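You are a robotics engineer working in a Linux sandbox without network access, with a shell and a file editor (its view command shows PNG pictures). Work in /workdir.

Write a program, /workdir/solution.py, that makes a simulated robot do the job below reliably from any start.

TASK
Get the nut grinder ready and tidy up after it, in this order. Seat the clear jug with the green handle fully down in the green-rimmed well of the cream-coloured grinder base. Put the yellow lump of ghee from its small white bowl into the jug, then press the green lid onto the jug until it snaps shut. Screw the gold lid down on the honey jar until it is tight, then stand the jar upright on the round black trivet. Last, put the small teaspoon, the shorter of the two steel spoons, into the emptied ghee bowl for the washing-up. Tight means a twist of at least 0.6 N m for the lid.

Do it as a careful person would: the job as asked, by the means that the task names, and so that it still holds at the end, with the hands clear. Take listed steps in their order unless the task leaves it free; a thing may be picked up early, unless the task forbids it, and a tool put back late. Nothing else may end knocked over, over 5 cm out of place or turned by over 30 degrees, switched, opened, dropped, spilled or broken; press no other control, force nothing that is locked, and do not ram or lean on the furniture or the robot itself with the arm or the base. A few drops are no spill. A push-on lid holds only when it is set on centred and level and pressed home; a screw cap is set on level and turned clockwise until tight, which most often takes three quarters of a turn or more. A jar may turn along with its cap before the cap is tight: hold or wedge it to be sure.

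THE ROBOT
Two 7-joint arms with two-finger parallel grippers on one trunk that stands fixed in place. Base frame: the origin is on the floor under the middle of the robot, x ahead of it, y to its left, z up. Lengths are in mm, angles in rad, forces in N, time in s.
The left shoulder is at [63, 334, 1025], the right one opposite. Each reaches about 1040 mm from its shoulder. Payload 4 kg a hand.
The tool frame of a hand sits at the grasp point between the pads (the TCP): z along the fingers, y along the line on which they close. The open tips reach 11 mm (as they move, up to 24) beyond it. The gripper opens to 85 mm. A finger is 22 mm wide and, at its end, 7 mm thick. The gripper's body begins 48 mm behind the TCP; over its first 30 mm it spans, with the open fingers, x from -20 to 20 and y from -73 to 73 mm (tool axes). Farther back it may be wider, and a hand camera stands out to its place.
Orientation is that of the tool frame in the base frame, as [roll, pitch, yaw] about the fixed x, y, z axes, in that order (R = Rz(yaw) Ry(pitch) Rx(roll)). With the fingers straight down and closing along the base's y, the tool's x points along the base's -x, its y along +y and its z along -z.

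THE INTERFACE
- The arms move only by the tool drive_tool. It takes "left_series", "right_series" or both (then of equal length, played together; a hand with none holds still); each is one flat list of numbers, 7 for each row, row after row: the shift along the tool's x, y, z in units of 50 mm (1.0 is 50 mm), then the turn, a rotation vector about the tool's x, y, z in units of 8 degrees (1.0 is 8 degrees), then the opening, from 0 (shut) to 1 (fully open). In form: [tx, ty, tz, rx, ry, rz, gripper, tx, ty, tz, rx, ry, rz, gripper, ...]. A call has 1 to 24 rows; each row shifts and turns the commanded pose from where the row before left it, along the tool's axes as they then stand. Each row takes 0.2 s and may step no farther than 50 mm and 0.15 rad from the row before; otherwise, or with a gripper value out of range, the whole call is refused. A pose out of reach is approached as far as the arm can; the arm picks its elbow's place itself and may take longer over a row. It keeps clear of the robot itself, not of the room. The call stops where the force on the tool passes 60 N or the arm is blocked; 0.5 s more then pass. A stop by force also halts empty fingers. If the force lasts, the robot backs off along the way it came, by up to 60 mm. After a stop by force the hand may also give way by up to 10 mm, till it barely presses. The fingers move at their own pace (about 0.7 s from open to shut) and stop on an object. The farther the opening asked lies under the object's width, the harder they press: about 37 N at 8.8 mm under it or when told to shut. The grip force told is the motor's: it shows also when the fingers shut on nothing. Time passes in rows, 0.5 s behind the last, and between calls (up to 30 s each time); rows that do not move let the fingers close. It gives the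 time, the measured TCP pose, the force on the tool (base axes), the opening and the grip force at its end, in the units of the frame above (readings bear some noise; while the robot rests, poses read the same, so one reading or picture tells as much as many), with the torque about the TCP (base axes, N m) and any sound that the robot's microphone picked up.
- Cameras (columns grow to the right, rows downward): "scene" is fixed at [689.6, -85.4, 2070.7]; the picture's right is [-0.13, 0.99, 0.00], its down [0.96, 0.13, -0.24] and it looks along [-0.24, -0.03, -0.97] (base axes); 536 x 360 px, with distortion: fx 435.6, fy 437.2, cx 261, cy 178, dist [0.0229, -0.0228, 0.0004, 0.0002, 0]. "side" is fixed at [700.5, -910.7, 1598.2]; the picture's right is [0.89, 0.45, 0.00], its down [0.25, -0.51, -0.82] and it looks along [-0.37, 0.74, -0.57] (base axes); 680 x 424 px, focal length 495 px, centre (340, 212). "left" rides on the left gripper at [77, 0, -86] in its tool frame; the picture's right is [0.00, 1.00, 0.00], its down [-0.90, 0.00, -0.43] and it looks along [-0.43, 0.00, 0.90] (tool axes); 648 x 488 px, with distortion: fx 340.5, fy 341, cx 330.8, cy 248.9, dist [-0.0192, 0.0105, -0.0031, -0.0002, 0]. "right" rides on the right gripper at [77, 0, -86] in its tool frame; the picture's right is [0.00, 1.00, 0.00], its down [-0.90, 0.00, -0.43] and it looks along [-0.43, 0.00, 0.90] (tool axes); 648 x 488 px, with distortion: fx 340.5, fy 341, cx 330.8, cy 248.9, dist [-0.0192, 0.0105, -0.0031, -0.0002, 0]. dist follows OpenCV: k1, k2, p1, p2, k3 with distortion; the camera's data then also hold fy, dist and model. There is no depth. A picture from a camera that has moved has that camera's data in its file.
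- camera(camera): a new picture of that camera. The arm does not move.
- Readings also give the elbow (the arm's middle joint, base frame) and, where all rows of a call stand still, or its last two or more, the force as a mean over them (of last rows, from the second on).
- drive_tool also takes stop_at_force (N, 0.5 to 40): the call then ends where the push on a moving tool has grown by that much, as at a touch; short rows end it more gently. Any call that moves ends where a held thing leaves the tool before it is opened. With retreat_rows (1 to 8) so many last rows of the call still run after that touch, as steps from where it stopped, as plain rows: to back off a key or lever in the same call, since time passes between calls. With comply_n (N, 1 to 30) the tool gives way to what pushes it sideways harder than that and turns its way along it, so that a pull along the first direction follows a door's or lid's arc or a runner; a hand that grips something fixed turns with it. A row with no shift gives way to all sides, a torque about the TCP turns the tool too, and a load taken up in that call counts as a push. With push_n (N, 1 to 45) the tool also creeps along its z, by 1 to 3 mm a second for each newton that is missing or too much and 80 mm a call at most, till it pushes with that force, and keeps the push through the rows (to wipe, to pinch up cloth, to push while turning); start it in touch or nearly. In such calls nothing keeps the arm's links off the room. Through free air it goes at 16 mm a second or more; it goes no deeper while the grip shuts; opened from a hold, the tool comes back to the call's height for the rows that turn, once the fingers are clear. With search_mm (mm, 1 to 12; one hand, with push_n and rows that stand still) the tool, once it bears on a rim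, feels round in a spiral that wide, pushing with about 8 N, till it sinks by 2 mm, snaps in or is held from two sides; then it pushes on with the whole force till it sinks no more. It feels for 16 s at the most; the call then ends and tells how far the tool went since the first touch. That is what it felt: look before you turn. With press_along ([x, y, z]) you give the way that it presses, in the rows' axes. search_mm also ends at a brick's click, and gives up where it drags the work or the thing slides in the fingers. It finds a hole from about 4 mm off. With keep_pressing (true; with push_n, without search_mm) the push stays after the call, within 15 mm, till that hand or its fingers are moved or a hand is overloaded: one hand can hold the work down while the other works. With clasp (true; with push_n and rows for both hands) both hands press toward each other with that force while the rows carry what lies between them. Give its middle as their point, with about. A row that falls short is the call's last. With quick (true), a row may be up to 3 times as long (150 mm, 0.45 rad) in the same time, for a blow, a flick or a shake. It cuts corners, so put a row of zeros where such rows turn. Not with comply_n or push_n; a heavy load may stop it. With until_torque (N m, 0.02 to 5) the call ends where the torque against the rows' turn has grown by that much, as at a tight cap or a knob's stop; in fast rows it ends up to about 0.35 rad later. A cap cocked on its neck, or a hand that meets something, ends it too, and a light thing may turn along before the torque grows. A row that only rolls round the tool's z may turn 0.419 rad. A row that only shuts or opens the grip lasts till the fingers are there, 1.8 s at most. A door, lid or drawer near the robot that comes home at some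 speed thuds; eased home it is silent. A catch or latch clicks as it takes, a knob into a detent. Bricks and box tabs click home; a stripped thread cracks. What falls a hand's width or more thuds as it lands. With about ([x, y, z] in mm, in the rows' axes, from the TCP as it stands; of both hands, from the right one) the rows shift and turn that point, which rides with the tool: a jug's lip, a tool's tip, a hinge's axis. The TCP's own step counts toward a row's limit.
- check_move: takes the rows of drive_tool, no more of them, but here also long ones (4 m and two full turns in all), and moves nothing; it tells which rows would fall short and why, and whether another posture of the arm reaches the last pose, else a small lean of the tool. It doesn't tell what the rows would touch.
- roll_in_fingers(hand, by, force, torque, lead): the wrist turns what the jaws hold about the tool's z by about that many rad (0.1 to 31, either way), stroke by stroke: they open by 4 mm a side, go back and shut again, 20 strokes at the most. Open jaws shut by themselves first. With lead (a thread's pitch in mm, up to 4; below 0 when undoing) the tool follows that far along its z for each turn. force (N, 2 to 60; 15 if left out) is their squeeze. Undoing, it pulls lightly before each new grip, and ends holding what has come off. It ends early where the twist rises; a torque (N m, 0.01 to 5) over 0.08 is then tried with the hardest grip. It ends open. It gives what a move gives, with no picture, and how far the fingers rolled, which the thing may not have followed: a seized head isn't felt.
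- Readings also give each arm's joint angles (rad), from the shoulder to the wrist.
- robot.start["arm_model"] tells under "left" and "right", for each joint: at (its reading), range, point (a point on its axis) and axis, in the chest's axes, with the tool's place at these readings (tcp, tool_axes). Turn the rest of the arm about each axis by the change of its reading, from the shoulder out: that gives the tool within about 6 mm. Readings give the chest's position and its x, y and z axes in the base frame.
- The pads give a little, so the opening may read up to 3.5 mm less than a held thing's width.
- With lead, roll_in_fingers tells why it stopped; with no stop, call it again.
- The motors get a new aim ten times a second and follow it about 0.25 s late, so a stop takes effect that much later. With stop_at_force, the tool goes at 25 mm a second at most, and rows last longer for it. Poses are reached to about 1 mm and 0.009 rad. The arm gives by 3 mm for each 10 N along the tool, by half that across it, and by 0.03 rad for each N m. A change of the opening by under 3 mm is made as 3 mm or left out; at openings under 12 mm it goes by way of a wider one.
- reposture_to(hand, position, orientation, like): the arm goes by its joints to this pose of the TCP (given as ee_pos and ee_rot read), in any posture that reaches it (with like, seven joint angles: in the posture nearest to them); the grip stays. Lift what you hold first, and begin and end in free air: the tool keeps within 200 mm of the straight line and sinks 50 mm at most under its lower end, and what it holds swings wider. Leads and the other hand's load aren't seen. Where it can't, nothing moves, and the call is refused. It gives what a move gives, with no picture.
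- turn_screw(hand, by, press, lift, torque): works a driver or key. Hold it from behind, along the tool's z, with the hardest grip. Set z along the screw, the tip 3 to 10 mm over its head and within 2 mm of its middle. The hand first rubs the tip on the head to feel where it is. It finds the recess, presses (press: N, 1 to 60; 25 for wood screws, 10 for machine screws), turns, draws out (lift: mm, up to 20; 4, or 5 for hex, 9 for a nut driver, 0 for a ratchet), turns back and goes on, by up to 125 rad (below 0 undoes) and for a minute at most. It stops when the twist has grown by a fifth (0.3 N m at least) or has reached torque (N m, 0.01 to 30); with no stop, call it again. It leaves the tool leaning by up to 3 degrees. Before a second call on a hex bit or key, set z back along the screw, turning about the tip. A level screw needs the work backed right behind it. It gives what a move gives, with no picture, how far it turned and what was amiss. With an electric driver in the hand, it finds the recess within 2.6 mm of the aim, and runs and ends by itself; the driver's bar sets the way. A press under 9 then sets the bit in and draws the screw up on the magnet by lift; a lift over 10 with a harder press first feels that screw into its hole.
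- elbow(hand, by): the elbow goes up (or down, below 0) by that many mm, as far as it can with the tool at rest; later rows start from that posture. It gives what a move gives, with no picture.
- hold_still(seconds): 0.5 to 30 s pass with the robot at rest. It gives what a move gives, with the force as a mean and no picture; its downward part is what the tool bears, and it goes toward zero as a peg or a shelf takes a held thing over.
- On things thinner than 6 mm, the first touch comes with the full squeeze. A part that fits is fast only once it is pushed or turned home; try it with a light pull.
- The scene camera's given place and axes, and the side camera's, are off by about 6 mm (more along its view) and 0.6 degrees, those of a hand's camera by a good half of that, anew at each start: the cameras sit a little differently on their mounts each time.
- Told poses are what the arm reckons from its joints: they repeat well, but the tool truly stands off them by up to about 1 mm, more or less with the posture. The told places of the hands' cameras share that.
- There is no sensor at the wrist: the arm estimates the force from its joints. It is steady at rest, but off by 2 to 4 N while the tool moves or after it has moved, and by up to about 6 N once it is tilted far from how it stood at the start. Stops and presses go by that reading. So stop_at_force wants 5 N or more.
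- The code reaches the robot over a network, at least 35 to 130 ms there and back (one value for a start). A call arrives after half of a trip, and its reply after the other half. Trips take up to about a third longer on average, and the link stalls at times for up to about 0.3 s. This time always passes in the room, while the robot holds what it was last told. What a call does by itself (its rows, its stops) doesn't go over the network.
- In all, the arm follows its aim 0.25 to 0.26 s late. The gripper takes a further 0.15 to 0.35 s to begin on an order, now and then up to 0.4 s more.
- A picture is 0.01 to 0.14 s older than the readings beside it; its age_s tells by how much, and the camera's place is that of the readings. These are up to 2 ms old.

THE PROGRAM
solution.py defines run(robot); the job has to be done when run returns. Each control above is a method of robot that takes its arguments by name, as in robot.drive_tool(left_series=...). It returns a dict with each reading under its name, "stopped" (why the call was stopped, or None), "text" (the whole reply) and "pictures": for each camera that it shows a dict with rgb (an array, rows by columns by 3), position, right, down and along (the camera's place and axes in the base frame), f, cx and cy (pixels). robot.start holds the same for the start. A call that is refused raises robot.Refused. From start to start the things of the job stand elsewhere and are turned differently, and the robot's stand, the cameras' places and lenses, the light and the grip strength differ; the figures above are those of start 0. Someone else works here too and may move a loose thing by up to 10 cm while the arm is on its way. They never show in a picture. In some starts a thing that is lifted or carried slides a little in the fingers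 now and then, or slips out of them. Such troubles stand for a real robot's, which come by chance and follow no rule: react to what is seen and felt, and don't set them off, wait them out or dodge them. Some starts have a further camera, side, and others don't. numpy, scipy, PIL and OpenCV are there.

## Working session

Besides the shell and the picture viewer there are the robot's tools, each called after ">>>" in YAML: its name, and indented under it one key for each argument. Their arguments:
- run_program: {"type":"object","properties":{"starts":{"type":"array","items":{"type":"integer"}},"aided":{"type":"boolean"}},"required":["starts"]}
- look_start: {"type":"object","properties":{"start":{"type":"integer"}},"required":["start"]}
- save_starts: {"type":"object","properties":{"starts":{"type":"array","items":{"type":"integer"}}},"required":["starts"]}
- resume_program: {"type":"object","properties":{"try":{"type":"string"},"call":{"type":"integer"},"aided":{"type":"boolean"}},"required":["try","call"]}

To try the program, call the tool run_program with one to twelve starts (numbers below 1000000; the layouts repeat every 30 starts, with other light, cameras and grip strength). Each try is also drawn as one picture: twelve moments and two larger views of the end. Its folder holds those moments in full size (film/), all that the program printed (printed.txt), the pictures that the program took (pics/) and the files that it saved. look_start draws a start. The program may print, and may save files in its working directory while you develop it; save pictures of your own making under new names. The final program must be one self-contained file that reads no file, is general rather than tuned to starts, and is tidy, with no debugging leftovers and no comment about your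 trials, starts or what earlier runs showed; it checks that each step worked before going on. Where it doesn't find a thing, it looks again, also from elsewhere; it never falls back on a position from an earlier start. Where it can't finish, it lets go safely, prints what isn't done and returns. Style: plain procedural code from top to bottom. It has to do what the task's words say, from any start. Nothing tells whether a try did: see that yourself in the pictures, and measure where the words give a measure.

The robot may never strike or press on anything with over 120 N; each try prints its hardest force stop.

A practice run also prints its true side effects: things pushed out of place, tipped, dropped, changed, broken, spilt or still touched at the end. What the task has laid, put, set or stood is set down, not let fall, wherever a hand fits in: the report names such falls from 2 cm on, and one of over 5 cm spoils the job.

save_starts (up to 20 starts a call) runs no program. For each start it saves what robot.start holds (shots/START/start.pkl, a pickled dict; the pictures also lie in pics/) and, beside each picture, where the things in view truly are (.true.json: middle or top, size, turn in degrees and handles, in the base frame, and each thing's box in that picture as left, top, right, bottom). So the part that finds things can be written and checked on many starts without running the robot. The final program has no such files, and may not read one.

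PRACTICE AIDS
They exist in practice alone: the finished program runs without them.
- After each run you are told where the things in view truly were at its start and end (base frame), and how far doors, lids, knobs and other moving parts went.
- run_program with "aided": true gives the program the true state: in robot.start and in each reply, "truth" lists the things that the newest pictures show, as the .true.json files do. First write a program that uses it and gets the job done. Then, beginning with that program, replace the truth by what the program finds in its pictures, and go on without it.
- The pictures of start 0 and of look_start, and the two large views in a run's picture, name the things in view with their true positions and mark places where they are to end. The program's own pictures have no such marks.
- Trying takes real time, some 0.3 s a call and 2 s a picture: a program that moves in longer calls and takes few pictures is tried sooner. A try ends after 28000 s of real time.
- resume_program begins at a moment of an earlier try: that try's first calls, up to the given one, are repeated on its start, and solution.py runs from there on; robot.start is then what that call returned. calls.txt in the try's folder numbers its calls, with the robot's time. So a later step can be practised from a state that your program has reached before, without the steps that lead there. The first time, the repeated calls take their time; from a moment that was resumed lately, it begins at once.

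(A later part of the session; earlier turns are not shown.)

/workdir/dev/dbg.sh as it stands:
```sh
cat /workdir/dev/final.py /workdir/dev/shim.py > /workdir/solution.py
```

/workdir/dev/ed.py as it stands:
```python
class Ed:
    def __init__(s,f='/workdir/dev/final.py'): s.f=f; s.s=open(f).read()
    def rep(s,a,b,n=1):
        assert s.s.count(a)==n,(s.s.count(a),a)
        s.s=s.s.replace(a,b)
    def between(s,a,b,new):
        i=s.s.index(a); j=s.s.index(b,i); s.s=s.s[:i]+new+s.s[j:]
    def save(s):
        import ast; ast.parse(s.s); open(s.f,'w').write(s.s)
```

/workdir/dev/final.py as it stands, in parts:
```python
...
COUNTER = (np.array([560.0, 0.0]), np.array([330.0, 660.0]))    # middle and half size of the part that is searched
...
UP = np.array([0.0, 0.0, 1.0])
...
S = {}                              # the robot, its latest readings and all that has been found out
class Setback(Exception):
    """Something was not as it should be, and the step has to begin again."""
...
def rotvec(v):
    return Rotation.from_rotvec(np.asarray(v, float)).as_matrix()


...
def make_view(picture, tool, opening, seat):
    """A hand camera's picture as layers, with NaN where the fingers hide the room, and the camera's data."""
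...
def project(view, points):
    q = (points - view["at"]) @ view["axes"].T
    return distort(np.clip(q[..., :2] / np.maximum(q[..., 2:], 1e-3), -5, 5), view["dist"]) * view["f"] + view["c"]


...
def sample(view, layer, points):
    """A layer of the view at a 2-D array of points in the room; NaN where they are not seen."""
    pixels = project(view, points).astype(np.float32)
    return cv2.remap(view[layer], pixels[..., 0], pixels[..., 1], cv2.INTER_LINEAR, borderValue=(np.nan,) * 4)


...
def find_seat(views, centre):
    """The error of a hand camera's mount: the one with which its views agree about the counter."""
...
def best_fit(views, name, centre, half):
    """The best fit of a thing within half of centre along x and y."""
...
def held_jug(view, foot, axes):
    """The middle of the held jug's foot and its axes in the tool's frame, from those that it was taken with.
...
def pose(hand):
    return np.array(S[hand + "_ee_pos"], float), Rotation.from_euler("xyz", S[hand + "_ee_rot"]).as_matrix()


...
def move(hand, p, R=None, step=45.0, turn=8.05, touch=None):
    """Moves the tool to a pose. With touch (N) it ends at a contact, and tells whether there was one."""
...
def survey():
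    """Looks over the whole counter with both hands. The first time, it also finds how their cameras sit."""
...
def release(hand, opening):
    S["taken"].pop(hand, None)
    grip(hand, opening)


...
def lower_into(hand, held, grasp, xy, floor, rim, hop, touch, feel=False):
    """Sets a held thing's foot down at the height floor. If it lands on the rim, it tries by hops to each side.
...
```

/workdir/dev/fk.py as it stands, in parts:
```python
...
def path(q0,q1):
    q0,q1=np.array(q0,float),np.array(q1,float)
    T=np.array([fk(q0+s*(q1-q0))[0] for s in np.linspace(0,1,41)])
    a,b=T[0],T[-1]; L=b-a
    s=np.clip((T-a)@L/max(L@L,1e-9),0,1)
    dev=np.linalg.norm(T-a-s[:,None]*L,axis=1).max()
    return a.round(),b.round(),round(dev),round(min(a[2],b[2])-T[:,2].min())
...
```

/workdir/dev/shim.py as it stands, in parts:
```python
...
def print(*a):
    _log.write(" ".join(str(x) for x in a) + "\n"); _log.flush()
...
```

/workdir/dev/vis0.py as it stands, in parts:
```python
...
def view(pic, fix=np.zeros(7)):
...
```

>>> run_program:
  starts: [122,123,124,126,127,128,129,132,133,134]
  aided: true

```text
start 122: the program did not end by itself; ended at 84 s after 45 calls; force stops 0; side effects: grinder jug is still touched; picture: runs/031_start122/film.png
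truly, at the start (base frame, mm): grinder jug middle [520.0, -278.0, 955.0], turned 90.0 degrees; grinder well top [430.0, -90.0, 973.0], turned 90.0 degrees; ghee lump middle [534.0, 385.0, 919.0]; honey jar middle [295.0, 128.0, 948.0], turned 17.0 degrees; trivet middle [328.0, 392.0, 909.0], turned -80.0 degrees; teaspoon middle [580.0, -130.0, 907.0], turned 90.0 degrees; ghee bowl middle [535.0, 385.0, 925.0], turned 90.0 degrees; nut grinder plug middle [337.0, -280.0, 978.0], turned 90.0 degrees; nut grinder middle [443.0, -90.0, 944.0], turned 90.0 degrees; lid middle [410.0, 210.0, 907.0], turned 90.0 degrees; nut grinder cord middle [372.0, -228.0, 910.0]; pulse key middle [519.0, -90.0, 931.0], slid to -0.0 (shut 0.0, open 2.0); pumpkin seed bowl middle [540.0, 269.0, 925.0], turned 90.0 degrees; grinder beater middle [520.0, -298.0, 916.0], turned to 0.0 degrees (shut 0.0, open 360.0); cashew bowl middle [596.0, 168.0, 925.0], turned 90.0 degrees; grinder lid middle [570.0, 30.0, 918.0], turned 90.0 degrees
truly, at the end (base frame, mm): grinder jug middle [410.0, -84.0, 1075.0], turned 165.0 degrees; grinder well top [430.0, -90.0, 973.0], turned 90.0 degrees; ghee lump middle [534.0, 385.0, 919.0]; honey jar middle [295.0, 128.0, 948.0], turned 17.0 degrees; trivet middle [328.0, 392.0, 909.0], turned -80.0 degrees; teaspoon middle [580.0, -130.0, 907.0], turned 90.0 degrees; ghee bowl middle [535.0, 385.0, 925.0], turned 90.0 degrees; grinder beater middle [429.0, -89.0, 1036.0], turned to 0.1 degrees (shut 0.0, open 360.0); nut grinder middle [443.0, -90.0, 944.0], turned 90.0 degrees; pulse key middle [519.0, -90.0, 931.0], slid to -0.0 (shut 0.0, open 2.0); nut grinder plug middle [337.0, -280.0, 978.0], turned 90.0 degrees; nut grinder cord middle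 [372.0, -228.0, 910.0]; grinder lid middle [570.0, 30.0, 918.0], turned 90.0 degrees; kitchen scale middle [745.0, -120.0, 909.0], turned 94.0 degrees; spoon middle [750.0, -275.0, 909.0], turned -179.0 degrees; cashew bowl middle [596.0, 168.0, 925.0], turned 90.0 degrees
truly, parts that move: pulse key slides from 0 (shut) to 2 (open) mm: -0 at the start, -0 to -0 on the way, -0 at the end; grinder beater turns from 0 (shut) to 360 (open) degrees: 0 at the start, 0 to 0.1 on the way, 0.1 at the end

start 123: the program ran to its end; ended at 632 s after 319 calls; force stops 0; side effects: none; picture: runs/031_start123/film.png
truly, at the start (base frame, mm): grinder jug middle [491.0, -292.0, 955.0], turned 4.0 degrees; grinder well top [430.0, -90.0, 973.0], turned 90.0 degrees; ghee lump middle [534.0, 385.0, 919.0]; honey jar middle [327.0, 194.0, 948.0], turned -82.0 degrees; trivet middle [365.0, 360.0, 909.0], turned 93.0 degrees; teaspoon middle [580.0, -130.0, 907.0], turned 90.0 degrees; ghee bowl middle [535.0, 385.0, 925.0], turned 90.0 degrees; nut grinder plug middle [337.0, -280.0, 978.0], turned 90.0 degrees; nut grinder middle [443.0, -90.0, 944.0], turned 90.0 degrees; nut grinder cord middle [372.0, -228.0, 910.0]; pulse key middle [519.0, -90.0, 931.0], slid to -0.0 (shut 0.0, open 2.0); lid middle [410.0, 210.0, 907.0], turned 90.0 degrees; grinder beater middle [472.0, -293.0, 916.0], turned to 0.0 degrees (shut 0.0, open 360.0); pumpkin seed bowl middle [540.0, 269.0, 925.0], turned 90.0 degrees; cashew bowl middle [596.0, 168.0, 925.0], turned 90.0 degrees; grinder lid middle [570.0, 30.0, 918.0], turned 90.0 degrees
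truly, at the end (base frame, mm): grinder jug middle [409.0, -86.0, 1029.0], turned 167.0 degrees; grinder well top [430.0, -90.0, 973.0], turned 90.0 degrees; ghee lump middle [414.0, -102.0, 1006.0]; honey jar middle [366.0, 359.0, 966.0], turned -82.0 degrees; trivet middle [365.0, 360.0, 909.0], turned 93.0 degrees; teaspoon middle [554.0, 420.0, 941.0], turned -118.0 degrees; ghee bowl middle [537.0, 386.0, 925.0], turned 95.0 degrees; lid middle [366.0, 359.0, 1011.0], turned 93.0 degrees; nut grinder plug middle [337.0, -280.0, 978.0], turned 90.0 degrees; side plate middle [430.0, -500.0, 910.0], turned 90.0 degrees; nut grinder cord middle [372.0, -228.0, 910.0]; pumpkin seed bowl middle [540.0, 269.0, 925.0], turned 90.0 degrees; grinder lid middle [430.0, -90.0, 1093.0], turned 88.0 degrees; date middle [607.0, 313.0, 941.0], turned 90.0 degrees; wooden spatula middle [590.0, 595.0, 906.0], turned 178.0 degrees; cardamom bowl middle [636.0, 442.0, 925.0], turned 89.0 degrees
truly, parts that move: pulse key slides from 0 (shut) to 2 (open) mm: -0 at the start, -0 to -0 on the way, -0 at the end; grinder beater turns from 0 (shut) to 360 (open) degrees: 0 at the start, -1.6 to 0.3 on the way, -1.6 at the end

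start 124: the program ran to its end; ended at 638 s after 320 calls; force stops 0; side effects: none; picture: runs/031_start124/film.png
truly, at the start (base frame, mm): grinder jug middle [620.0, -328.0, 955.0], turned 90.0 degrees; grinder well top [530.0, -140.0, 973.0], turned 90.0 degrees; ghee lump middle [634.0, 335.0, 919.0]; honey jar middle [434.0, 63.0, 948.0], turned 62.0 degrees; trivet middle [465.0, 366.0, 909.0], turned 98.0 degrees; teaspoon middle [680.0, -180.0, 907.0], turned 90.0 degrees; ghee bowl middle [635.0, 335.0, 925.0], turned 90.0 degrees; lid middle [510.0, 160.0, 907.0], turned 90.0 degrees; nut grinder plug middle [437.0, -330.0, 978.0], turned 90.0 degrees; side plate middle [530.0, -550.0, 910.0], turned 90.0 degrees; pumpkin seed bowl middle [640.0, 219.0, 925.0], turned 90.0 degrees; nut grinder middle [543.0, -140.0, 944.0], turned 90.0 degrees; cashew bowl middle [696.0, 118.0, 925.0], turned 90.0 degrees
truly, at the end (base frame, mm): grinder jug middle [509.0, -135.0, 1029.0], turned 167.0 degrees; grinder well top [530.0, -140.0, 973.0], turned 90.0 degrees; ghee lump middle [537.0, -107.0, 1001.0]; honey jar middle [464.0, 366.0, 966.0], turned 74.0 degrees; trivet middle [465.0, 366.0, 909.0], turned 98.0 degrees; teaspoon middle [657.0, 366.0, 941.0], turned -131.0 degrees; ghee bowl middle [636.0, 335.0, 925.0], turned 91.0 degrees; lid middle [464.0, 366.0, 1011.0], turned 113.0 degrees; nut grinder plug middle [437.0, -330.0, 978.0], turned 90.0 degrees; side plate middle [530.0, -550.0, 910.0], turned 90.0 degrees; nut grinder cord middle [472.0, -278.0, 910.0]; grinder lid middle [530.0, -140.0, 1093.0], turned 86.0 degrees
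truly, parts that move: grinder beater turns from 0 (shut) to 360 (open) degrees: 0 at the start, -0.7 to 0.3 on the way, -0.7 at the end; pulse key slides from 0 (shut) to 2 (open) mm: -0 at the start, -0 to -0 on the way, -0 at the end; kitchen scale tare button slides from 0 (shut) to 2 (open) mm: -0 at the start, -0 to -0 on the way, -0 at the end

start 126: the program did not end by itself; ended at 84 s after 45 calls; force stops 0; side effects: grinder jug is still touched; picture: runs/031_start126/film.png
truly, at the start (base frame, mm): grinder jug middle [520.0, -328.0, 955.0], turned 90.0 degrees; grinder well top [430.0, -140.0, 973.0], turned 90.0 degrees; ghee lump middle [534.0, 335.0, 919.0]; honey jar middle [433.0, 23.0, 948.0], turned 31.0 degrees; trivet middle [352.0, 317.0, 909.0], turned -2.0 degrees; teaspoon middle [580.0, -180.0, 907.0], turned 90.0 degrees; ghee bowl middle [535.0, 335.0, 925.0], turned 90.0 degrees; nut grinder plug middle [337.0, -330.0, 978.0], turned 90.0 degrees; nut grinder middle [443.0, -140.0, 944.0], turned 90.0 degrees; nut grinder cord middle [372.0, -278.0, 910.0]; lid middle [410.0, 160.0, 907.0], turned 90.0 degrees; pulse key middle [519.0, -140.0, 931.0], slid to -0.0 (shut 0.0, open 2.0); pumpkin seed bowl middle [540.0, 219.0, 925.0], turned 90.0 degrees; grinder beater middle [520.0, -348.0, 916.0], turned to 0.0 degrees (shut 0.0, open 360.0); cashew bowl middle [596.0, 118.0, 925.0], turned 90.0 degrees; date middle [624.0, 229.0, 947.0], turned 87.0 degrees
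truly, at the end (base frame, mm): grinder jug middle [410.0, -135.0, 1070.0], turned 165.0 degrees; grinder well top [430.0, -140.0, 973.0], turned 90.0 degrees; ghee lump middle [534.0, 335.0, 919.0]; honey jar middle [433.0, 23.0, 948.0], turned 31.0 degrees; trivet middle [352.0, 317.0, 909.0], turned -2.0 degrees; teaspoon middle [580.0, -180.0, 907.0], turned 90.0 degrees; ghee bowl middle [535.0, 335.0, 925.0], turned 90.0 degrees; grinder beater middle [430.0, -139.0, 1032.0], turned to 0.6 degrees (shut 0.0, open 360.0); nut grinder middle [443.0, -140.0, 944.0], turned 90.0 degrees; pulse key middle [519.0, -140.0, 931.0], slid to -0.0 (shut 0.0, open 2.0); nut grinder plug middle [337.0, -330.0, 978.0], turned 90.0 degrees; nut grinder cord middle [372.0, -278.0, 910.0]; grinder lid middle [570.0, -20.0, 918.0], turned 90.0 degrees; kitchen scale middle [745.0, -170.0, 909.0], turned 94.0 degrees; spoon middle [750.0, -325.0, 909.0], turned -179.0 degrees; cashew bowl middle [596.0, 118.0, 925.0], turned 90.0 degrees
truly, parts that move: pulse key slides from 0 (shut) to 2 (open) mm: -0 at the start, -0 to -0 on the way, -0 at the end; grinder beater turns from 0 (shut) to 360 (open) degrees: 0 at the start, 0 to 0.6 on the way, 0.6 at the end

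start 127: the program did not end by itself; ended at 85 s after 45 calls; force stops 0; side effects: grinder jug is still touched; picture: runs/031_start127/film.png
truly, at the start (base frame, mm): grinder jug middle [520.0, -328.0, 955.0], turned 90.0 degrees; grinder well top [430.0, -140.0, 973.0], turned 90.0 degrees; ghee lump middle [534.0, 335.0, 919.0]; honey jar middle [295.0, 140.0, 948.0], turned 55.0 degrees; trivet middle [340.0, 335.0, 909.0], turned -38.0 degrees; teaspoon middle [580.0, -180.0, 907.0], turned 90.0 degrees; ghee bowl middle [535.0, 335.0, 925.0], turned 90.0 degrees; nut grinder plug middle [337.0, -330.0, 978.0], turned 90.0 degrees; nut grinder middle [443.0, -140.0, 944.0], turned 90.0 degrees; lid middle [410.0, 160.0, 907.0], turned 90.0 degrees; nut grinder cord middle [372.0, -278.0, 910.0]; pulse key middle [519.0, -140.0, 931.0], slid to -0.0 (shut 0.0, open 2.0); pumpkin seed bowl middle [540.0, 219.0, 925.0], turned 90.0 degrees; cashew bowl middle [596.0, 118.0, 925.0], turned 90.0 degrees; grinder beater middle [520.0, -348.0, 916.0], turned to 0.0 degrees (shut 0.0, open 360.0); date middle [624.0, 229.0, 947.0], turned 87.0 degrees
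truly, at the end (base frame, mm): grinder jug middle [410.0, -135.0, 1074.0], turned 165.0 degrees; grinder well top [430.0, -140.0, 973.0], turned 90.0 degrees; ghee lump middle [534.0, 335.0, 919.0]; honey jar middle [295.0, 140.0, 948.0], turned 55.0 degrees; trivet middle [340.0, 335.0, 909.0], turned -38.0 degrees; teaspoon middle [580.0, -180.0, 907.0], turned 90.0 degrees; ghee bowl middle [535.0, 335.0, 925.0], turned 90.0 degrees; grinder beater middle [429.0, -140.0, 1036.0], turned to 0.0 degrees (shut 0.0, open 360.0); nut grinder middle [443.0, -140.0, 944.0], turned 90.0 degrees; pulse key middle [519.0, -140.0, 931.0], slid to -0.0 (shut 0.0, open 2.0); nut grinder plug middle [337.0, -330.0, 978.0], turned 90.0 degrees; nut grinder cord middle [372.0, -278.0, 910.0]; grinder lid middle [570.0, -20.0, 918.0], turned 90.0 degrees; kitchen scale middle [745.0, -170.0, 909.0], turned 94.0 degrees; spoon middle [750.0, -325.0, 909.0], turned -179.0 degrees; cashew bowl middle [596.0, 118.0, 925.0], turned 90.0 degrees
truly, parts that move: pulse key slides from 0 (shut) to 2 (open) mm: -0 at the start, -0 to -0 on the way, -0 at the end; grinder beater turns from 0 (shut) to 360 (open) degrees: 0 at the start, 0 to 0 on the way, 0 at the end

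start 128: the program ran to its end; ended at 602 s after 321 calls; force stops 0; side effects: none; picture: runs/031_start128/film.png
truly, at the start (base frame, mm): grinder jug middle [520.0, -328.0, 955.0], turned 90.0 degrees; grinder well top [430.0, -140.0, 973.0], turned 90.0 degrees; ghee lump middle [534.0, 335.0, 919.0]; honey jar middle [305.0, -7.0, 948.0], turned -9.0 degrees; trivet middle [330.0, 432.0, 909.0], turned 95.0 degrees; teaspoon middle [580.0, -180.0, 907.0], turned 90.0 degrees; ghee bowl middle [535.0, 335.0, 925.0], turned 90.0 degrees; nut grinder middle [443.0, -140.0, 944.0], turned 90.0 degrees; nut grinder plug middle [337.0, -330.0, 978.0], turned 90.0 degrees; lid middle [410.0, 160.0, 907.0], turned 90.0 degrees; pulse key middle [519.0, -140.0, 931.0], slid to -0.0 (shut 0.0, open 2.0); nut grinder cord middle [372.0, -278.0, 910.0]; pumpkin seed bowl middle [540.0, 219.0, 925.0], turned 90.0 degrees; cashew bowl middle [596.0, 118.0, 925.0], turned 90.0 degrees; grinder lid middle [570.0, -20.0, 918.0], turned 90.0 degrees; date middle [624.0, 229.0, 947.0], turned 87.0 degrees
truly, at the end (base frame, mm): grinder jug middle [409.0, -133.0, 1029.0], turned 165.0 degrees; grinder well top [430.0, -140.0, 973.0], turned 90.0 degrees; ghee lump middle [437.0, -118.0, 1003.0]; honey jar middle [330.0, 431.0, 966.0], turned 14.0 degrees; trivet middle [330.0, 432.0, 909.0], turned 95.0 degrees; teaspoon middle [563.0, 372.0, 944.0], turned -127.0 degrees; ghee bowl middle [535.0, 335.0, 925.0], turned 88.0 degrees; lid middle [330.0, 431.0, 1011.0], turned 81.0 degrees; nut grinder plug middle [337.0, -330.0, 978.0], turned 90.0 degrees; side plate middle [430.0, -550.0, 910.0], turned 90.0 degrees; nut grinder cord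 middle [372.0, -278.0, 910.0]; grinder lid middle [430.0, -139.0, 1093.0], turned 87.0 degrees; wooden spatula middle [590.0, 545.0, 906.0], turned 178.0 degrees; grinder beater middle [428.0, -138.0, 990.0], turned to -3.6 degrees (shut 0.0, open 360.0); cardamom bowl middle [636.0, 392.0, 925.0], turned 90.0 degrees; pumpkin seed bowl middle [540.0, 219.0, 925.0], turned 90.0 degrees
truly, parts that move: pulse key slides from 0 (shut) to 2 (open) mm: -0 at the start, -0 to -0 on the way, -0 at the end; grinder beater turns from 0 (shut) to 360 (open) degrees: 0 at the start, -3.7 to 0 on the way, -3.6 at the end; kitchen scale tare button slides from 0 (shut) to 2 (open) mm: -0 at the start, -0 to -0 on the way, -0 at the end

start 129: the program did not end by itself; ended at 89 s after 45 calls; force stops 0; side effects: grinder jug is still touched; picture: runs/031_start129/film.png
truly, at the start (base frame, mm): grinder jug middle [520.0, -328.0, 955.0], turned 90.0 degrees; grinder well top [430.0, -140.0, 973.0], turned 90.0 degrees; ghee lump middle [534.0, 336.0, 919.0]; honey jar middle [394.0, 4.0, 948.0], turned -4.0 degrees; trivet middle [345.0, 358.0, 909.0], turned -174.0 degrees; teaspoon middle [580.0, -180.0, 907.0], turned 90.0 degrees; ghee bowl middle [535.0, 335.0, 925.0], turned 90.0 degrees; nut grinder plug middle [337.0, -330.0, 978.0], turned 90.0 degrees; lid middle [410.0, 160.0, 907.0], turned 90.0 degrees; nut grinder middle [443.0, -140.0, 944.0], turned 90.0 degrees; nut grinder cord middle [372.0, -278.0, 910.0]; pumpkin seed bowl middle [540.0, 219.0, 925.0], turned 90.0 degrees; pulse key middle [519.0, -140.0, 931.0], slid to -0.0 (shut 0.0, open 2.0); cashew bowl middle [596.0, 118.0, 925.0], turned 90.0 degrees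; grinder lid middle [570.0, -20.0, 918.0], turned 90.0 degrees; date middle [624.0, 229.0, 947.0], turned 87.0 degrees
truly, at the end (base frame, mm): grinder jug middle [408.0, -135.0, 1075.0], turned 167.0 degrees; grinder well top [430.0, -140.0, 973.0], turned 90.0 degrees; ghee lump middle [534.0, 336.0, 919.0]; honey jar middle [394.0, 4.0, 948.0], turned -4.0 degrees; trivet middle [345.0, 358.0, 909.0], turned -174.0 degrees; teaspoon middle [580.0, -180.0, 907.0], turned 90.0 degrees; ghee bowl middle [535.0, 335.0, 925.0], turned 90.0 degrees; grinder beater middle [427.0, -139.0, 1037.0], turned to 0.3 degrees (shut 0.0, open 360.0); nut grinder middle [443.0, -140.0, 944.0], turned 90.0 degrees; pulse key middle [519.0, -140.0, 931.0], slid to -0.0 (shut 0.0, open 2.0); nut grinder plug middle [337.0, -330.0, 978.0], turned 90.0 degrees; nut grinder cord middle [372.0, -278.0, 910.0]; grinder lid middle [570.0, -20.0, 918.0], turned 90.0 degrees; kitchen scale middle [745.0, -170.0, 909.0], turned 94.0 degrees; spoon middle [750.0, -325.0, 909.0], turned -179.0 degrees; cashew bowl middle [596.0, 118.0, 925.0], turned 90.0 degrees
truly, parts that move: pulse key slides from 0 (shut) to 2 (open) mm: -0 at the start, -0 to -0 on the way, -0 at the end; grinder beater turns from 0 (shut) to 360 (open) degrees: 0 at the start, 0 to 0.3 on the way, 0.3 at the end

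start 132: the program ran to its end; ended at 612 s after 319 calls; force stops 0; side effects: none; picture: runs/031_start132/film.png
truly, at the start (base frame, mm): grinder jug middle [570.0, -328.0, 955.0], turned 90.0 degrees; grinder well top [480.0, -140.0, 973.0], turned 90.0 degrees; ghee lump middle [584.0, 336.0, 919.0]; honey jar middle [340.0, 152.0, 948.0], turned -80.0 degrees; trivet middle [415.0, 310.0, 909.0], turned 93.0 degrees; teaspoon middle [630.0, -180.0, 907.0], turned 90.0 degrees; ghee bowl middle [585.0, 335.0, 925.0], turned 90.0 degrees; nut grinder plug middle [387.0, -330.0, 978.0], turned 90.0 degrees; nut grinder middle [493.0, -140.0, 944.0], turned 90.0 degrees; lid middle [460.0, 160.0, 907.0], turned 90.0 degrees; nut grinder cord middle [422.0, -278.0, 910.0]; pulse key middle [569.0, -140.0, 931.0], slid to -0.0 (shut 0.0, open 2.0); pumpkin seed bowl middle [590.0, 219.0, 925.0], turned 90.0 degrees; cashew bowl middle [646.0, 118.0, 925.0], turned 90.0 degrees; date middle [674.0, 229.0, 947.0], turned 87.0 degrees; date middle [657.0, 263.0, 941.0], turned 90.0 degrees
truly, at the end (base frame, mm): grinder jug middle [458.0, -135.0, 1029.0], turned 163.0 degrees; grinder well top [480.0, -140.0, 973.0], turned 90.0 degrees; ghee lump middle [504.0, -118.0, 998.0]; honey jar middle [416.0, 310.0, 966.0], turned -80.0 degrees; trivet middle [415.0, 310.0, 909.0], turned 93.0 degrees; teaspoon middle [609.0, 368.0, 942.0], turned -124.0 degrees; ghee bowl middle [587.0, 336.0, 925.0], turned 95.0 degrees; lid middle [416.0, 310.0, 1011.0], turned 85.0 degrees; nut grinder plug middle [387.0, -330.0, 978.0], turned 90.0 degrees; side plate middle [480.0, -550.0, 910.0], turned 90.0 degrees; nut grinder cord middle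 [422.0, -278.0, 910.0]; grinder lid middle [478.0, -141.0, 1093.0], turned 85.0 degrees; wooden spatula middle [640.0, 545.0, 906.0], turned 178.0 degrees; nut grinder middle [493.0, -140.0, 944.0], turned 90.0 degrees; pumpkin seed bowl middle [590.0, 219.0, 925.0], turned 90.0 degrees; cardamom bowl middle [686.0, 392.0, 925.0], turned 90.0 degrees
truly, parts that move: pulse key slides from 0 (shut) to 2 (open) mm: -0 at the start, -0 to -0 on the way, -0 at the end; grinder beater turns from 0 (shut) to 360 (open) degrees: 0 at the start, -0.1 to 2.5 on the way, 2.5 at the end; kitchen scale tare button slides from 0 (shut) to 2 (open) mm: -0 at the start, -0 to -0 on the way, -0 at the end

start 133: the program ran to its end; ended at 592 s after 306 calls; force stops 0; side effects: none; picture: runs/031_start133/film.png
truly, at the start (base frame, mm): grinder jug middle [570.0, -278.0, 955.0], turned 90.0 degrees; grinder well top [480.0, -90.0, 973.0], turned 90.0 degrees; ghee lump middle [584.0, 385.0, 919.0]; honey jar middle [463.0, 92.0, 948.0], turned 14.0 degrees; trivet middle [416.0, 415.0, 909.0], turned 107.0 degrees; teaspoon middle [630.0, -130.0, 907.0], turned 90.0 degrees; ghee bowl middle [585.0, 385.0, 925.0], turned 90.0 degrees; nut grinder plug middle [387.0, -280.0, 978.0], turned 90.0 degrees; nut grinder middle [493.0, -90.0, 944.0], turned 90.0 degrees; nut grinder cord middle [422.0, -228.0, 910.0]; lid middle [460.0, 210.0, 907.0], turned 90.0 degrees; pulse key middle [569.0, -90.0, 931.0], slid to -0.0 (shut 0.0, open 2.0); pumpkin seed bowl middle [590.0, 269.0, 925.0], turned 90.0 degrees; grinder beater middle [570.0, -298.0, 916.0], turned to 0.0 degrees (shut 0.0, open 360.0); cashew bowl middle [646.0, 168.0, 925.0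], turned 90.0 degrees; grinder lid middle [620.0, 30.0, 918.0], turned 90.0 degrees
truly, at the end (base frame, mm): grinder jug middle [458.0, -86.0, 1029.0], turned 165.0 degrees; grinder well top [480.0, -90.0, 973.0], turned 90.0 degrees; ghee lump middle [494.0, -65.0, 999.0]; honey jar middle [419.0, 413.0, 966.0], turned 14.0 degrees; trivet middle [416.0, 415.0, 909.0], turned 107.0 degrees; teaspoon middle [607.0, 411.0, 941.0], turned -127.0 degrees; ghee bowl middle [584.0, 383.0, 925.0], turned 89.0 degrees; lid middle [419.0, 413.0, 1011.0], turned 90.0 degrees; nut grinder plug middle [387.0, -280.0, 978.0], turned 90.0 degrees; side plate middle [480.0, -500.0, 910.0], turned 90.0 degrees; nut grinder cord middle [422.0, -228.0, 910.0]; grinder lid middle [479.0, -91.0, 1093.0], turned 86.0 degrees; pumpkin seed bowl middle [590.0, 269.0, 925.0], turned 90.0 degrees; date middle [657.0, 313.0, 941.0], turned 90.0 degrees; wooden spatula middle [640.0, 595.0, 906.0], turned 178.0 degrees; cardamom bowl middle [686.0, 442.0, 925.0], turned 90.0 degrees
truly, parts that move: pulse key slides from 0 (shut) to 2 (open) mm: -0 at the start, -0 to -0 on the way, -0 at the end; grinder beater turns from 0 (shut) to 360 (open) degrees: 0 at the start, 0 to 1.6 on the way, 1.6 at the end; kitchen scale tare button slides from 0 (shut) to 2 (open) mm: -0 at the start, -0 to -0 on the way, -0 at the end

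start 134: the program ran to its end; ended at 789 s after 362 calls; force stops 0; side effects: none; picture: runs/031_start134/film.png
truly, at the start (base frame, mm): grinder jug middle [520.0, -278.0, 955.0], turned 90.0 degrees; grinder well top [430.0, -90.0, 973.0], turned 90.0 degrees; ghee lump middle [534.0, 386.0, 919.0]; honey jar middle [315.0, 249.0, 948.0], turned 102.0 degrees; trivet middle [338.0, 416.0, 909.0], turned 166.0 degrees; teaspoon middle [580.0, -130.0, 907.0], turned 90.0 degrees; ghee bowl middle [535.0, 385.0, 925.0], turned 90.0 degrees; nut grinder plug middle [337.0, -280.0, 978.0], turned 90.0 degrees; nut grinder middle [443.0, -90.0, 944.0], turned 90.0 degrees; lid middle [410.0, 210.0, 907.0], turned 90.0 degrees; nut grinder cord middle [372.0, -228.0, 910.0]; pulse key middle [519.0, -90.0, 931.0], slid to -0.0 (shut 0.0, open 2.0); pumpkin seed bowl middle [540.0, 269.0, 925.0], turned 90.0 degrees; grinder beater middle [520.0, -298.0, 916.0], turned to 0.0 degrees (shut 0.0, open 360.0); cashew bowl middle [596.0, 168.0, 925.0], turned 90.0 degrees; grinder lid middle [570.0, 30.0, 918.0], turned 90.0 degrees
truly, at the end (base frame, mm): grinder jug middle [410.0, -82.0, 1029.0], turned 161.0 degrees; grinder well top [430.0, -90.0, 973.0], turned 90.0 degrees; ghee lump middle [402.0, -111.0, 1001.0]; honey jar middle [338.0, 416.0, 966.0], turned 103.0 degrees; trivet middle [338.0, 416.0, 909.0], turned 166.0 degrees; teaspoon middle [562.0, 425.0, 945.0], turned -123.0 degrees; ghee bowl middle [534.0, 384.0, 925.0], turned 90.0 degrees; lid middle [338.0, 416.0, 1011.0], turned 119.0 degrees; nut grinder plug middle [337.0, -280.0, 978.0], turned 90.0 degrees; side plate middle [430.0, -500.0, 910.0], turned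 90.0 degrees; nut grinder cord middle [372.0, -228.0, 910.0]; pumpkin seed bowl middle [540.0, 269.0, 925.0], turned 90.0 degrees; grinder lid middle [430.0, -89.0, 1093.0], turned 88.0 degrees; date middle [607.0, 313.0, 941.0], turned 90.0 degrees; wooden spatula middle [590.0, 595.0, 906.0], turned 178.0 degrees; cardamom bowl middle [636.0, 442.0, 925.0], turned 90.0 degrees
truly, parts that move: pulse key slides from 0 (shut) to 2 (open) mm: -0 at the start, -0 to -0 on the way, -0 at the end; grinder beater turns from 0 (shut) to 360 (open) degrees: 0 at the start, -6.5 to 0.8 on the way, -6.5 at the end; kitchen scale tare button slides from 0 (shut) to 2 (open) mm: -0 at the start, -0 to -0 on the way, -0 at the end
```

```bash
cd /workdir && cat > sm2.sh <<'E'
for d in "$@"; do echo "#### $d  $(grep -c HELD $d/log.txt) held"; grep -E "Setback|While|Not done|All done|Traceback|heard: [^s]" $d/log.txt | sed 's/ J\[[^]]*\]//' | cut -c1-170; done
E
sh sm2.sh runs/031_*
```

```text
#### runs/031_start122  0 held
#### runs/031_start123  3 held
All done.
#### runs/031_start124  3 held
Setback while trying to put the teaspoon into the ghee bowl: the teaspoon is no longer where it was
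All done.
#### runs/031_start126  0 held
#### runs/031_start127  0 held
#### runs/031_start128  3 held
Setback while trying to seat the jug in the grinder's well: the jug is no longer where it was
All done.
#### runs/031_start129  0 held
#### runs/031_start132  3 held
All done.
#### runs/031_start133  3 held
All done.
#### runs/031_start134  11 held
All done.
```

```bash
cd /workdir && for s in 122 126; do ls runs/031_start$s | tr '\n' ' '; echo; cat runs/031_start$s/printed.txt; tail -2 runs/031_start$s/log.txt | cut -c1-200; tail -2 runs/031_start$s/calls.txt; done; free -m; cat /sys/fs/cgroup/memory.max /sys/fs/cgroup/memory.peak /sys/fs/cgroup/memory.events 2>/dev/null; df -h /workdir | tail -1; du -sh runs
```

```text
001_survey.pkl 002_survey.pkl 003_survey.pkl 004_survey.pkl 005_survey.pkl 006_survey.pkl 007_survey.pkl 008_survey.pkl 009_survey.pkl 010_survey.pkl 011_survey.pkl 012_survey.pkl 013_follow.pkl 014_follow.pkl 015_follow.pkl 016_confirm.pkl 017_confirm.pkl 018_lower_into.pkl calls.txt film film.png log.txt pics printed.txt solution.py 
80.0 r n5 [503.9, -357.8, 1118.1] F[0.5, 0.7, -2.7] w4.5 f27.1 tw0.06 J[0.2, 0.3, 0.4, 1.3, -0.2, 1.6, -0.0] 
83.5 r n14 [482.6, -120.4, 1118.1] F[0.4, -0.4, -2.3] w4.5 f27.8 tw0.05 J[0.5, 0.4, 0.1, 1.1, -0.1, 1.7, 0.6] 
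44 83.5 s drive_tool
45 83.5 s camera
001_survey.pkl 002_survey.pkl 003_survey.pkl 004_survey.pkl 005_survey.pkl 006_survey.pkl 007_survey.pkl 008_survey.pkl 009_survey.pkl 010_survey.pkl 011_survey.pkl 012_survey.pkl 013_follow.pkl 014_follow.pkl 015_follow.pkl 016_confirm.pkl 017_confirm.pkl 018_lower_into.pkl calls.txt film film.png log.txt pics printed.txt solution.py 
80.9 r n5 [487.8, -402.4, 1117.5] F[-0.5, 0.3, -2.6] w3.5 f31.4 tw-0.01 J[0.1, 0.3, 0.4, 1.3, -0.2, 1.6, -0.2] 
84.3 r n14 [472.4, -183.1, 1118.0] F[-1.7, -0.6, -2.5] w3.3 f30.9 tw0.03 J[0.3, 0.3, 0.0, 1.3, -0.1, 1.6, 0.5] 
44 84.3 s drive_tool
45 84.3 s camera
               total        used        free      shared  buff/cache   available
Mem:            3984         350        3507          13         350        3634
Swap:              0           0           0
/dev/vda        252G  5.7G   76G   7% /
3.9G	runs
```

```bash
cd /workdir && (dmesg 2>/dev/null | grep -iE "oom|killed" | tail -5); cat > dev/mem.py <<'E'
import sys,pickle,glob,resource,time,tracemalloc
sys.path.insert(0,'/workdir/dev')
from final import *
def rss(): return resource.getrusage(resource.RUSAGE_SELF).ru_maxrss//1024
def load(f,seat=None):
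    p=pickle.load(open(f,'rb')); return make_view(p,p['pose'],p['width'],p['seat'] if p['seat'] is not None else np.zeros(6))
def T(tag,fn):
    tracemalloc.reset_peak(); b=tracemalloc.get_traced_memory()[0]; t=time.time(); r=fn(); c,pk=tracemalloc.get_traced_memory()
    print(tag,'kept',(c-b)>>20,'peak',(pk-b)>>20,'rss',rss(),f'{time.time()-t:.1f}s'); return r
d='/workdir/runs/031_start123/'
print('base',rss()); tracemalloc.start()
views=T('views',lambda:[load(f) for f in sorted(glob.glob(d+'*survey.pkl'))[:12]])
T('seat',lambda:find_seat(views[:6],np.array([520.,-200])))
for n in ['jug','teaspoon','gold lid']: T(n,lambda:best_fit(views,n,*COUNTER))
v=load(sorted(glob.glob(d+'*lower_into.pkl'))[0])
p,R=v['tool']
print(T('held',lambda:held_jug(v,R.T@(np.array([430,-90,p[2]-98])-p),R.T)))
E
python3 dev/mem.py; grep HELD runs/031_start134/log.txt
```

```text
base 89
views kept 202 peak 234 rss 342 1.0s
seat kept 0 peak 64 rss 388 1.9s
jug kept 0 peak 56 rss 388 4.4s
teaspoon kept 0 peak 96 rss 427 17.0s
gold lid kept 0 peak 61 rss 427 5.8s
held kept 0 peak 632 rss 1027 3.4s
(array([  2.54317032, -54.33769501, 100.17545103]), array([[-0.25825463,  0.96589168, -0.01891602],
       [ 0.96507511,  0.25704592, -0.05057097],
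       [-0.0439838 , -0.03131557, -0.99854132]]))
  HELD jug slid [-0.9 -0.5  1.2] turned [-0.  -0.6  0. ] err [-0.9 -0.2 -0.3] tilt 0
  HELD green lid slid [0.5 1.2 0.5] turned [-0.  -0.6  0. ] err [-0.2 -0.2 -0.7] tilt 0
  HELD gold lid slid [  0.9   0.4 -18.6] turned [-0.1 -1.9  0. ] err [-1.  -0.2 -0.3] tilt 3
  HELD gold lid slid [  0.8   0.1 -18.6] turned [ 0.2 -1.6  0. ] err [-0.8 -0.3 -0.2] tilt 1
  HELD gold lid slid [  0.8   0.4 -18.9] turned [ 0.4 -1.9 -0. ] err [-0.3  0.5 -0.1] tilt 2
  HELD gold lid slid [  1.1  -0.  -18.5] turned [ 0.4 -1.8 -0. ] err [-0.4 -0.2  0.3] tilt 2
  HELD gold lid slid [  0.9   0.  -18.4] turned [ 0.6 -1.9 -0. ] err [-0.1  0.4 -0.2] tilt 2
  HELD gold lid slid [  0.7   0.4 -18.8] turned [ 0.5 -1.8 -0. ] err [-0.9  0.5  0.3] tilt 1
  HELD gold lid slid [  0.9  -0.  -18.5] turned [ 0.6 -1.9 -0. ] err [-1.   0.5  0.3] tilt 1
  HELD gold lid slid [  1.    0.  -18.5] turned [ 0.8 -1.4  0. ] err [-0.4 -0.1  0.3] tilt 1
  HELD gold lid slid [  1.1  -0.  -18.8] turned [ 0.5 -1.7  0. ] err [-0.7 -0.4  0. ] tilt 1
```

```bash
cd /workdir && sed -n '/===== close_jar/,/===== stand_jar/p' runs/031_start134/log.txt | sed 's/ J\[[^]]*\]//' | cut -c1-230 | sed -n '14,24p;44,104p' | grep -v "FIT"
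```

```text
255.2 r n10 [408.9, 210.2, 975.4] F[-0.7, 0.3, 0.9] w76.0 f0.2 tw0.01 
258.2 r n11 [408.6, 210.5, 920.7] F[-2.1, 1.8, 2.2] w76.0 f0.0 tw-0.04 
260.3 r n1 [408.7, 210.3, 920.6] F[-2.1, 1.7, 2.2] w58.3 f35.9 tw-0.05 
261.5 r n3 [408.7, 210.6, 945.8] F[-1.2, -0.8, -0.6] w58.3 f34.7 tw-0.08 
263.1 r n5 [408.6, 210.0, 1165.2] F[-2.4, 0.4, 2.5] w58.3 f35.5 tw-0.22 
265.5 r n8 [290.9, 196.5, 1179.7] F[-1.7, 0.7, 1.6] w58.3 f35.1 tw-0.12 
269.4 r n15 [350.6, -460.3, 1199.2] F[0.9, -1.0, 1.4] w58.3 f35.0 tw0.01 
  POSTURE left [-0.414, 0.166, 0.028, 2.15, 0.005, -0.654, -0.005]
323.9 r n19 [387.2, 108.2, 1166.4] F[-0.8, -0.9, 2.1] w58.0 f33.7 tw-0.23 
325.6 r n5 [387.5, 138.0, 1049.7] F[-0.7, 0.3, 1.9] w58.0 f34.3 tw-0.15 
  HELD gold lid slid [  0.9   0.4 -18.6] turned [-0.1 -1.9  0. ] err [-1.  -0.2 -0.3] tilt 3
327.4 r n5 [387.5, 139.0, 1005.3] F[-1.4, 0.5, 1.4] w58.0 f34.2 tw-0.15 
329.8 r n14 [386.9, 139.3, 996.3] F[-1.0, 0.1, 0.5] w58.0 f33.1 tw-0.07 ['stopped in row 9 (right hand): the force on the tool changed by as much as was asked; the commanded pose now l']
347.1 r n1 [387.7, 142.4, 995.7] F[-2.6, -3.9, 7.0] w58.0 f34.1 tw-0.08 ['the right tool went since the first touch: [0.9, 3.0, -0.4]']
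348.2 r n2 [386.7, 142.5, 1002.8] F[-2.0, 0.8, 1.7] w58.0 f34.2 tw-0.06 
  HELD gold lid slid [  0.8   0.1 -18.6] turned [ 0.2 -1.6  0. ] err [-0.8 -0.3 -0.2] tilt 1
349.2 r n1 [387.7, 141.8, 1002.5] F[-1.6, -0.1, 1.5] w58.0 f34.5 tw-0.05 
350.7 r n14 [387.5, 141.7, 1000.6] F[-2.3, -0.5, 2.3] w58.0 f33.8 tw-0.12 ['stopped in row 4 (right hand): the force on the tool changed by as much as was asked; the commanded pose now l']
367.9 r n1 [384.1, 136.7, 995.9] F[5.3, 1.2, 7.9] w58.0 f34.2 tw0.09 ['the right tool went since the first touch: [-3.3, -5.1, -2.6]']
368.9 r n2 [384.3, 140.4, 1001.5] F[0.1, 1.3, 1.1] w58.0 f33.9 tw-0.13 
  HELD gold lid slid [  0.8   0.4 -18.9] turned [ 0.4 -1.9 -0. ] err [-0.3  0.5 -0.1] tilt 2
369.9 r n1 [384.6, 141.4, 1001.9] F[-0.5, -0.5, 1.1] w58.0 f34.2 tw-0.10 
371.4 r n14 [384.2, 141.5, 998.9] F[-0.7, -0.1, 3.1] w58.0 f33.5 tw-0.07 ['stopped in row 4 (right hand): the force on the tool changed by as much as was asked; the commanded pose now l']
388.6 r n1 [386.8, 143.0, 995.8] F[1.0, -5.9, 5.8] w58.0 f34.6 tw-0.12 ['the right tool went since the first touch: [2.2, 1.5, -2.9]']
389.6 r n2 [383.7, 144.7, 1002.4] F[-0.1, 0.4, 0.2] w58.0 f33.6 tw-0.11 
  HELD gold lid slid [  1.1  -0.  -18.5] turned [ 0.4 -1.8 -0. ] err [-0.4 -0.2  0.3] tilt 2
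390.7 r n1 [382.9, 145.0, 1003.4] F[-0.5, 1.6, 0.1] w58.0 f34.0 tw-0.11 
392.3 r n14 [382.5, 145.7, 998.7] F[-1.6, 1.8, 2.0] w58.0 f33.7 tw-0.10 ['stopped in row 5 (right hand): the force on the tool changed by as much as was asked; the commanded pose now l']
409.5 r n1 [387.2, 138.8, 995.8] F[-1.3, 5.7, 4.7] w58.0 f34.4 tw-0.03 ['the right tool went since the first touch: [5.0, -6.0, -2.9]']
410.5 r n2 [387.2, 137.2, 1002.9] F[-1.0, 2.3, 0.3] w58.0 f33.9 tw-0.18 
  HELD gold lid slid [  0.9   0.  -18.4] turned [ 0.6 -1.9 -0. ] err [-0.1  0.4 -0.2] tilt 2
411.5 r n1 [387.0, 136.7, 1003.7] F[-1.1, 3.1, -0.4] w58.0 f34.2 tw-0.09 
413.0 r n14 [387.8, 136.5, 1001.2] F[-2.1, 2.3, 2.6] w58.0 f34.3 tw-0.01 ['stopped in row 4 (right hand): the force on the tool changed by as much as was asked; the commanded pose now l']
425.1 r n1 [384.7, 139.9, 995.7] F[-0.9, -1.5, 2.5] w58.0 f34.1 tw0.04 ['the right tool went since the first touch: [-3.0, 3.0, -3.0]', 'stopped in row 1 (right hand): it sank and bears again, or is held from two sides; the comman
426.1 r n2 [386.0, 139.3, 1006.0] F[-0.5, -1.1, 1.4] w58.0 f33.8 tw0.13 
  HELD gold lid slid [  0.7   0.4 -18.8] turned [ 0.5 -1.8 -0. ] err [-0.9  0.5  0.3] tilt 1
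427.1 r n1 [386.5, 138.1, 1005.9] F[-0.6, -1.8, 2.1] w58.0 f33.9 tw0.12 
429.3 r n14 [386.9, 138.0, 998.2] F[-1.5, -1.1, 1.3] w58.0 f34.2 tw0.07 ['stopped in row 8 (right hand): the force on the tool changed by as much as was asked; the commanded pose now l']
446.5 r n1 [384.8, 141.1, 995.3] F[-3.8, -3.5, 4.6] w58.0 f34.4 tw-0.13 ['the right tool went since the first touch: [-1.9, 3.0, -2.6]']
447.5 r n2 [388.4, 138.3, 1003.3] F[-4.2, -0.6, 0.0] w58.0 f33.8 tw-0.07 
  HELD gold lid slid [  0.9  -0.  -18.5] turned [ 0.6 -1.9 -0. ] err [-1.   0.5  0.3] tilt 1
448.5 r n1 [388.6, 138.3, 1003.4] F[-4.8, -1.6, -0.6] w58.0 f33.5 tw-0.01 
450.3 r n14 [389.4, 137.5, 999.8] F[-2.4, -1.8, -0.1] w58.0 f33.8 tw-0.01 ['stopped in row 6 (right hand): the force on the tool changed by as much as was asked; the commanded pose now l']
467.5 r n1 [387.0, 139.9, 994.9] F[-8.2, 3.1, 4.0] w58.0 f33.9 tw-0.18 ['the right tool went since the first touch: [-1.9, 2.3, -3.4]']
468.5 r n2 [391.1, 135.8, 1003.3] F[-4.3, 1.1, 0.5] w58.0 f34.1 tw0.04 
  HELD gold lid slid [  1.    0.  -18.5] turned [ 0.8 -1.4  0. ] err [-0.4 -0.1  0.3] tilt 1
469.6 r n1 [392.1, 136.4, 1003.2] F[-5.3, -1.8, -0.6] w58.0 f33.6 tw-0.08 
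471.0 r n14 [392.9, 136.4, 1001.6] F[-1.4, -0.6, -1.1] w58.0 f34.0 tw-0.04 ['stopped in row 4 (right hand): the force on the tool changed by as much as was asked; the commanded pose now l']
488.4 r n1 [394.2, 136.6, 997.8] F[-11.3, 0.6, 5.9] w58.0 f34.0 tw-0.14 ['the right tool went since the first touch: [1.3, -0.4, -2.2]']
489.4 r n2 [392.7, 137.7, 1001.8] F[-4.5, 0.0, -0.9] w58.0 f34.4 tw0.12 
  HELD gold lid slid [  1.1  -0.  -18.8] turned [ 0.5 -1.7  0. ] err [-0.7 -0.4  0. ] tilt 1
490.4 r n1 [392.5, 138.9, 1002.2] F[-4.3, -0.2, 0.2] w58.0 f34.2 tw0.13 
491.9 r n14 [391.9, 139.9, 1000.4] F[-1.9, 1.5, 1.9] w58.0 f34.3 tw0.09 ['stopped in row 4 (right hand): the force on the tool changed by as much as was asked; the commanded pose now l']
498.6 r n1 [387.7, 141.7, 993.7] F[-2.1, 0.9, 1.7] w58.0 f33.7 tw-0.17 ['the right tool went since the first touch: [-4.2, 1.5, -5.5]', 'stopped in row 1 (right hand): it sank and bears again, or is held from two sides; the comman
499.6 r n1 [387.8, 141.8, 993.5] F[-1.7, 1.0, 0.9] w67.9 f0.1 tw-0.12 
500.6 r n1 [386.2, 138.8, 1004.2] F[-3.8, 0.3, 0.0] w67.9 f0.1 tw-0.10 
502.5 r n1 [387.7, 139.0, 1004.7] F[1.0, 1.8, 2.3] w58.3 f35.5 tw-0.11 
503.3 r n1 [387.7, 139.0, 1004.6] F[0.3, 0.9, 4.4] w58.3 f36.0 tw0.01 
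504.1 r n1 [387.8, 138.7, 1004.5] F[-0.5, 2.4, 6.6] w58.3 f35.3 tw0.07 
504.9 r n1 [387.7, 138.7, 1004.5] F[1.8, 1.5, 5.4] w58.3 f35.6 tw-0.00 
505.7 r n1 [387.7, 138.8, 1004.3] F[0.2, 0.8, 7.1] w58.3 f36.3 tw0.04 
506.5 r n1 [387.5, 138.7, 1004.3] F[0.1, 2.4, 5.9] w58.3 f35.7 tw0.11 
507.3 r n1 [387.6, 138.9, 1004.1] F[1.1, 2.4, 4.3] w58.3 f34.8 tw-0.03 
508.1 r n1 [387.5, 138.8, 1004.1] F[0.8, 3.3, 8.0] w58.3 f35.3 tw-0.04 
508.9 r n1 [387.3, 138.8, 1004.0] F[0.1, 1.6, 7.5] w58.3 f35.5 tw0.02 
509.7 r n1 [387.3, 138.8, 1003.9] F[0.1, 1.3, 5.2] w58.3 f35.5 tw-0.00 
510.5 r n1 [387.3, 138.9, 1003.9] F[-0.4, 0.4, 6.3] w58.3 f35.3 tw-0.02 
511.7 r n1 [387.1, 138.9, 1001.5] F[-0.8, -2.7, 0.8] w68.5 f0.1 tw-0.10 
```

```bash
cd /workdir/dev && cat > ed4.py <<'E'
from ed import Ed
e=Ed()
e.rep('''def held_jug(view, foot, axes):''','''def edge_match(view, points, along, tries):
    """How well the view's edges run along a held thing's lines, for each try of three shifts and a tilt."""
    p, R = view["tool"]
    turns = (R @ rotvec(np.radians(tries[:, 3:]) * [0, 1, 0])).transpose(0, 2, 1)
    places = p + (tries[:, :3] @ R.T)[:, None] + points @ turns
    tangent = project(view, places + 0.2 * along @ turns) - project(view, places)
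    twice = 2 * np.arctan2(-tangent[..., 1], tangent[..., 0])
    edges = sample(view, "edges", places)
    return edges[..., 0] * np.cos(twice) + edges[..., 1] * np.sin(twice)


def held_jug(view, foot, axes):''')
e.rep('''    p, R = view["tool"]
    best = np.zeros(4)
''','''    best = np.zeros(4)
''')
e.between('''        turns = (R @ rotvec(np.radians(tries[:, 3:]) * [0, 1, 0])).transpose(0, 2, 1)
        places''','''        seen = np.isfinite(match)''','''        match = np.concatenate([edge_match(view, points, along, batch) for batch in np.array_split(tries, 21)])
''')
e.rep('''    if agreeing < 200 or norm(foot - p) > 40:
''','''    # With the lid too far up between them, the fingertips would land on the jar's shoulder.
    if agreeing < 200 or not 6 < (foot - p) @ R[:, 2] < 40:
''')
e.rep('''def shift(hand, by, **options):''','''def resync(hand):
    """Takes a free hand's pose as the commanded one, if the reckoning has strayed from it."""
    if norm(pose(hand)[0] - S["aim"][hand][0]) > 2:
        S["aim"][hand] = pose(hand)


def shift(hand, by, **options):''')
e.rep('''        move(hand, p + (rim + 8) * UP, step=10)
    raise Setback("it does not go in")''','''        move(hand, p + (rim + 8) * UP, step=10)
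        resync(hand)
    raise Setback("it does not go in")''')
e.rep('''        release("right", 68)
''','''        release("right", 68)
        resync("right")
''')
e.save()
E
python3 ed4.py && python3 mem.py | tail -5 && sh dbg.sh; rm -rf /workdir/runs/00* /workdir/runs/01*
```

```text
gold lid kept 0 peak 61 rss 437 5.7s
held kept 0 peak 88 rss 462 2.4s
(array([  2.54317032, -54.33769501, 100.17545103]), array([[-0.25825463,  0.96589168, -0.01891602],
       [ 0.96507511,  0.25704592, -0.05057097],
       [-0.0439838 , -0.03131557, -0.99854132]]))
```

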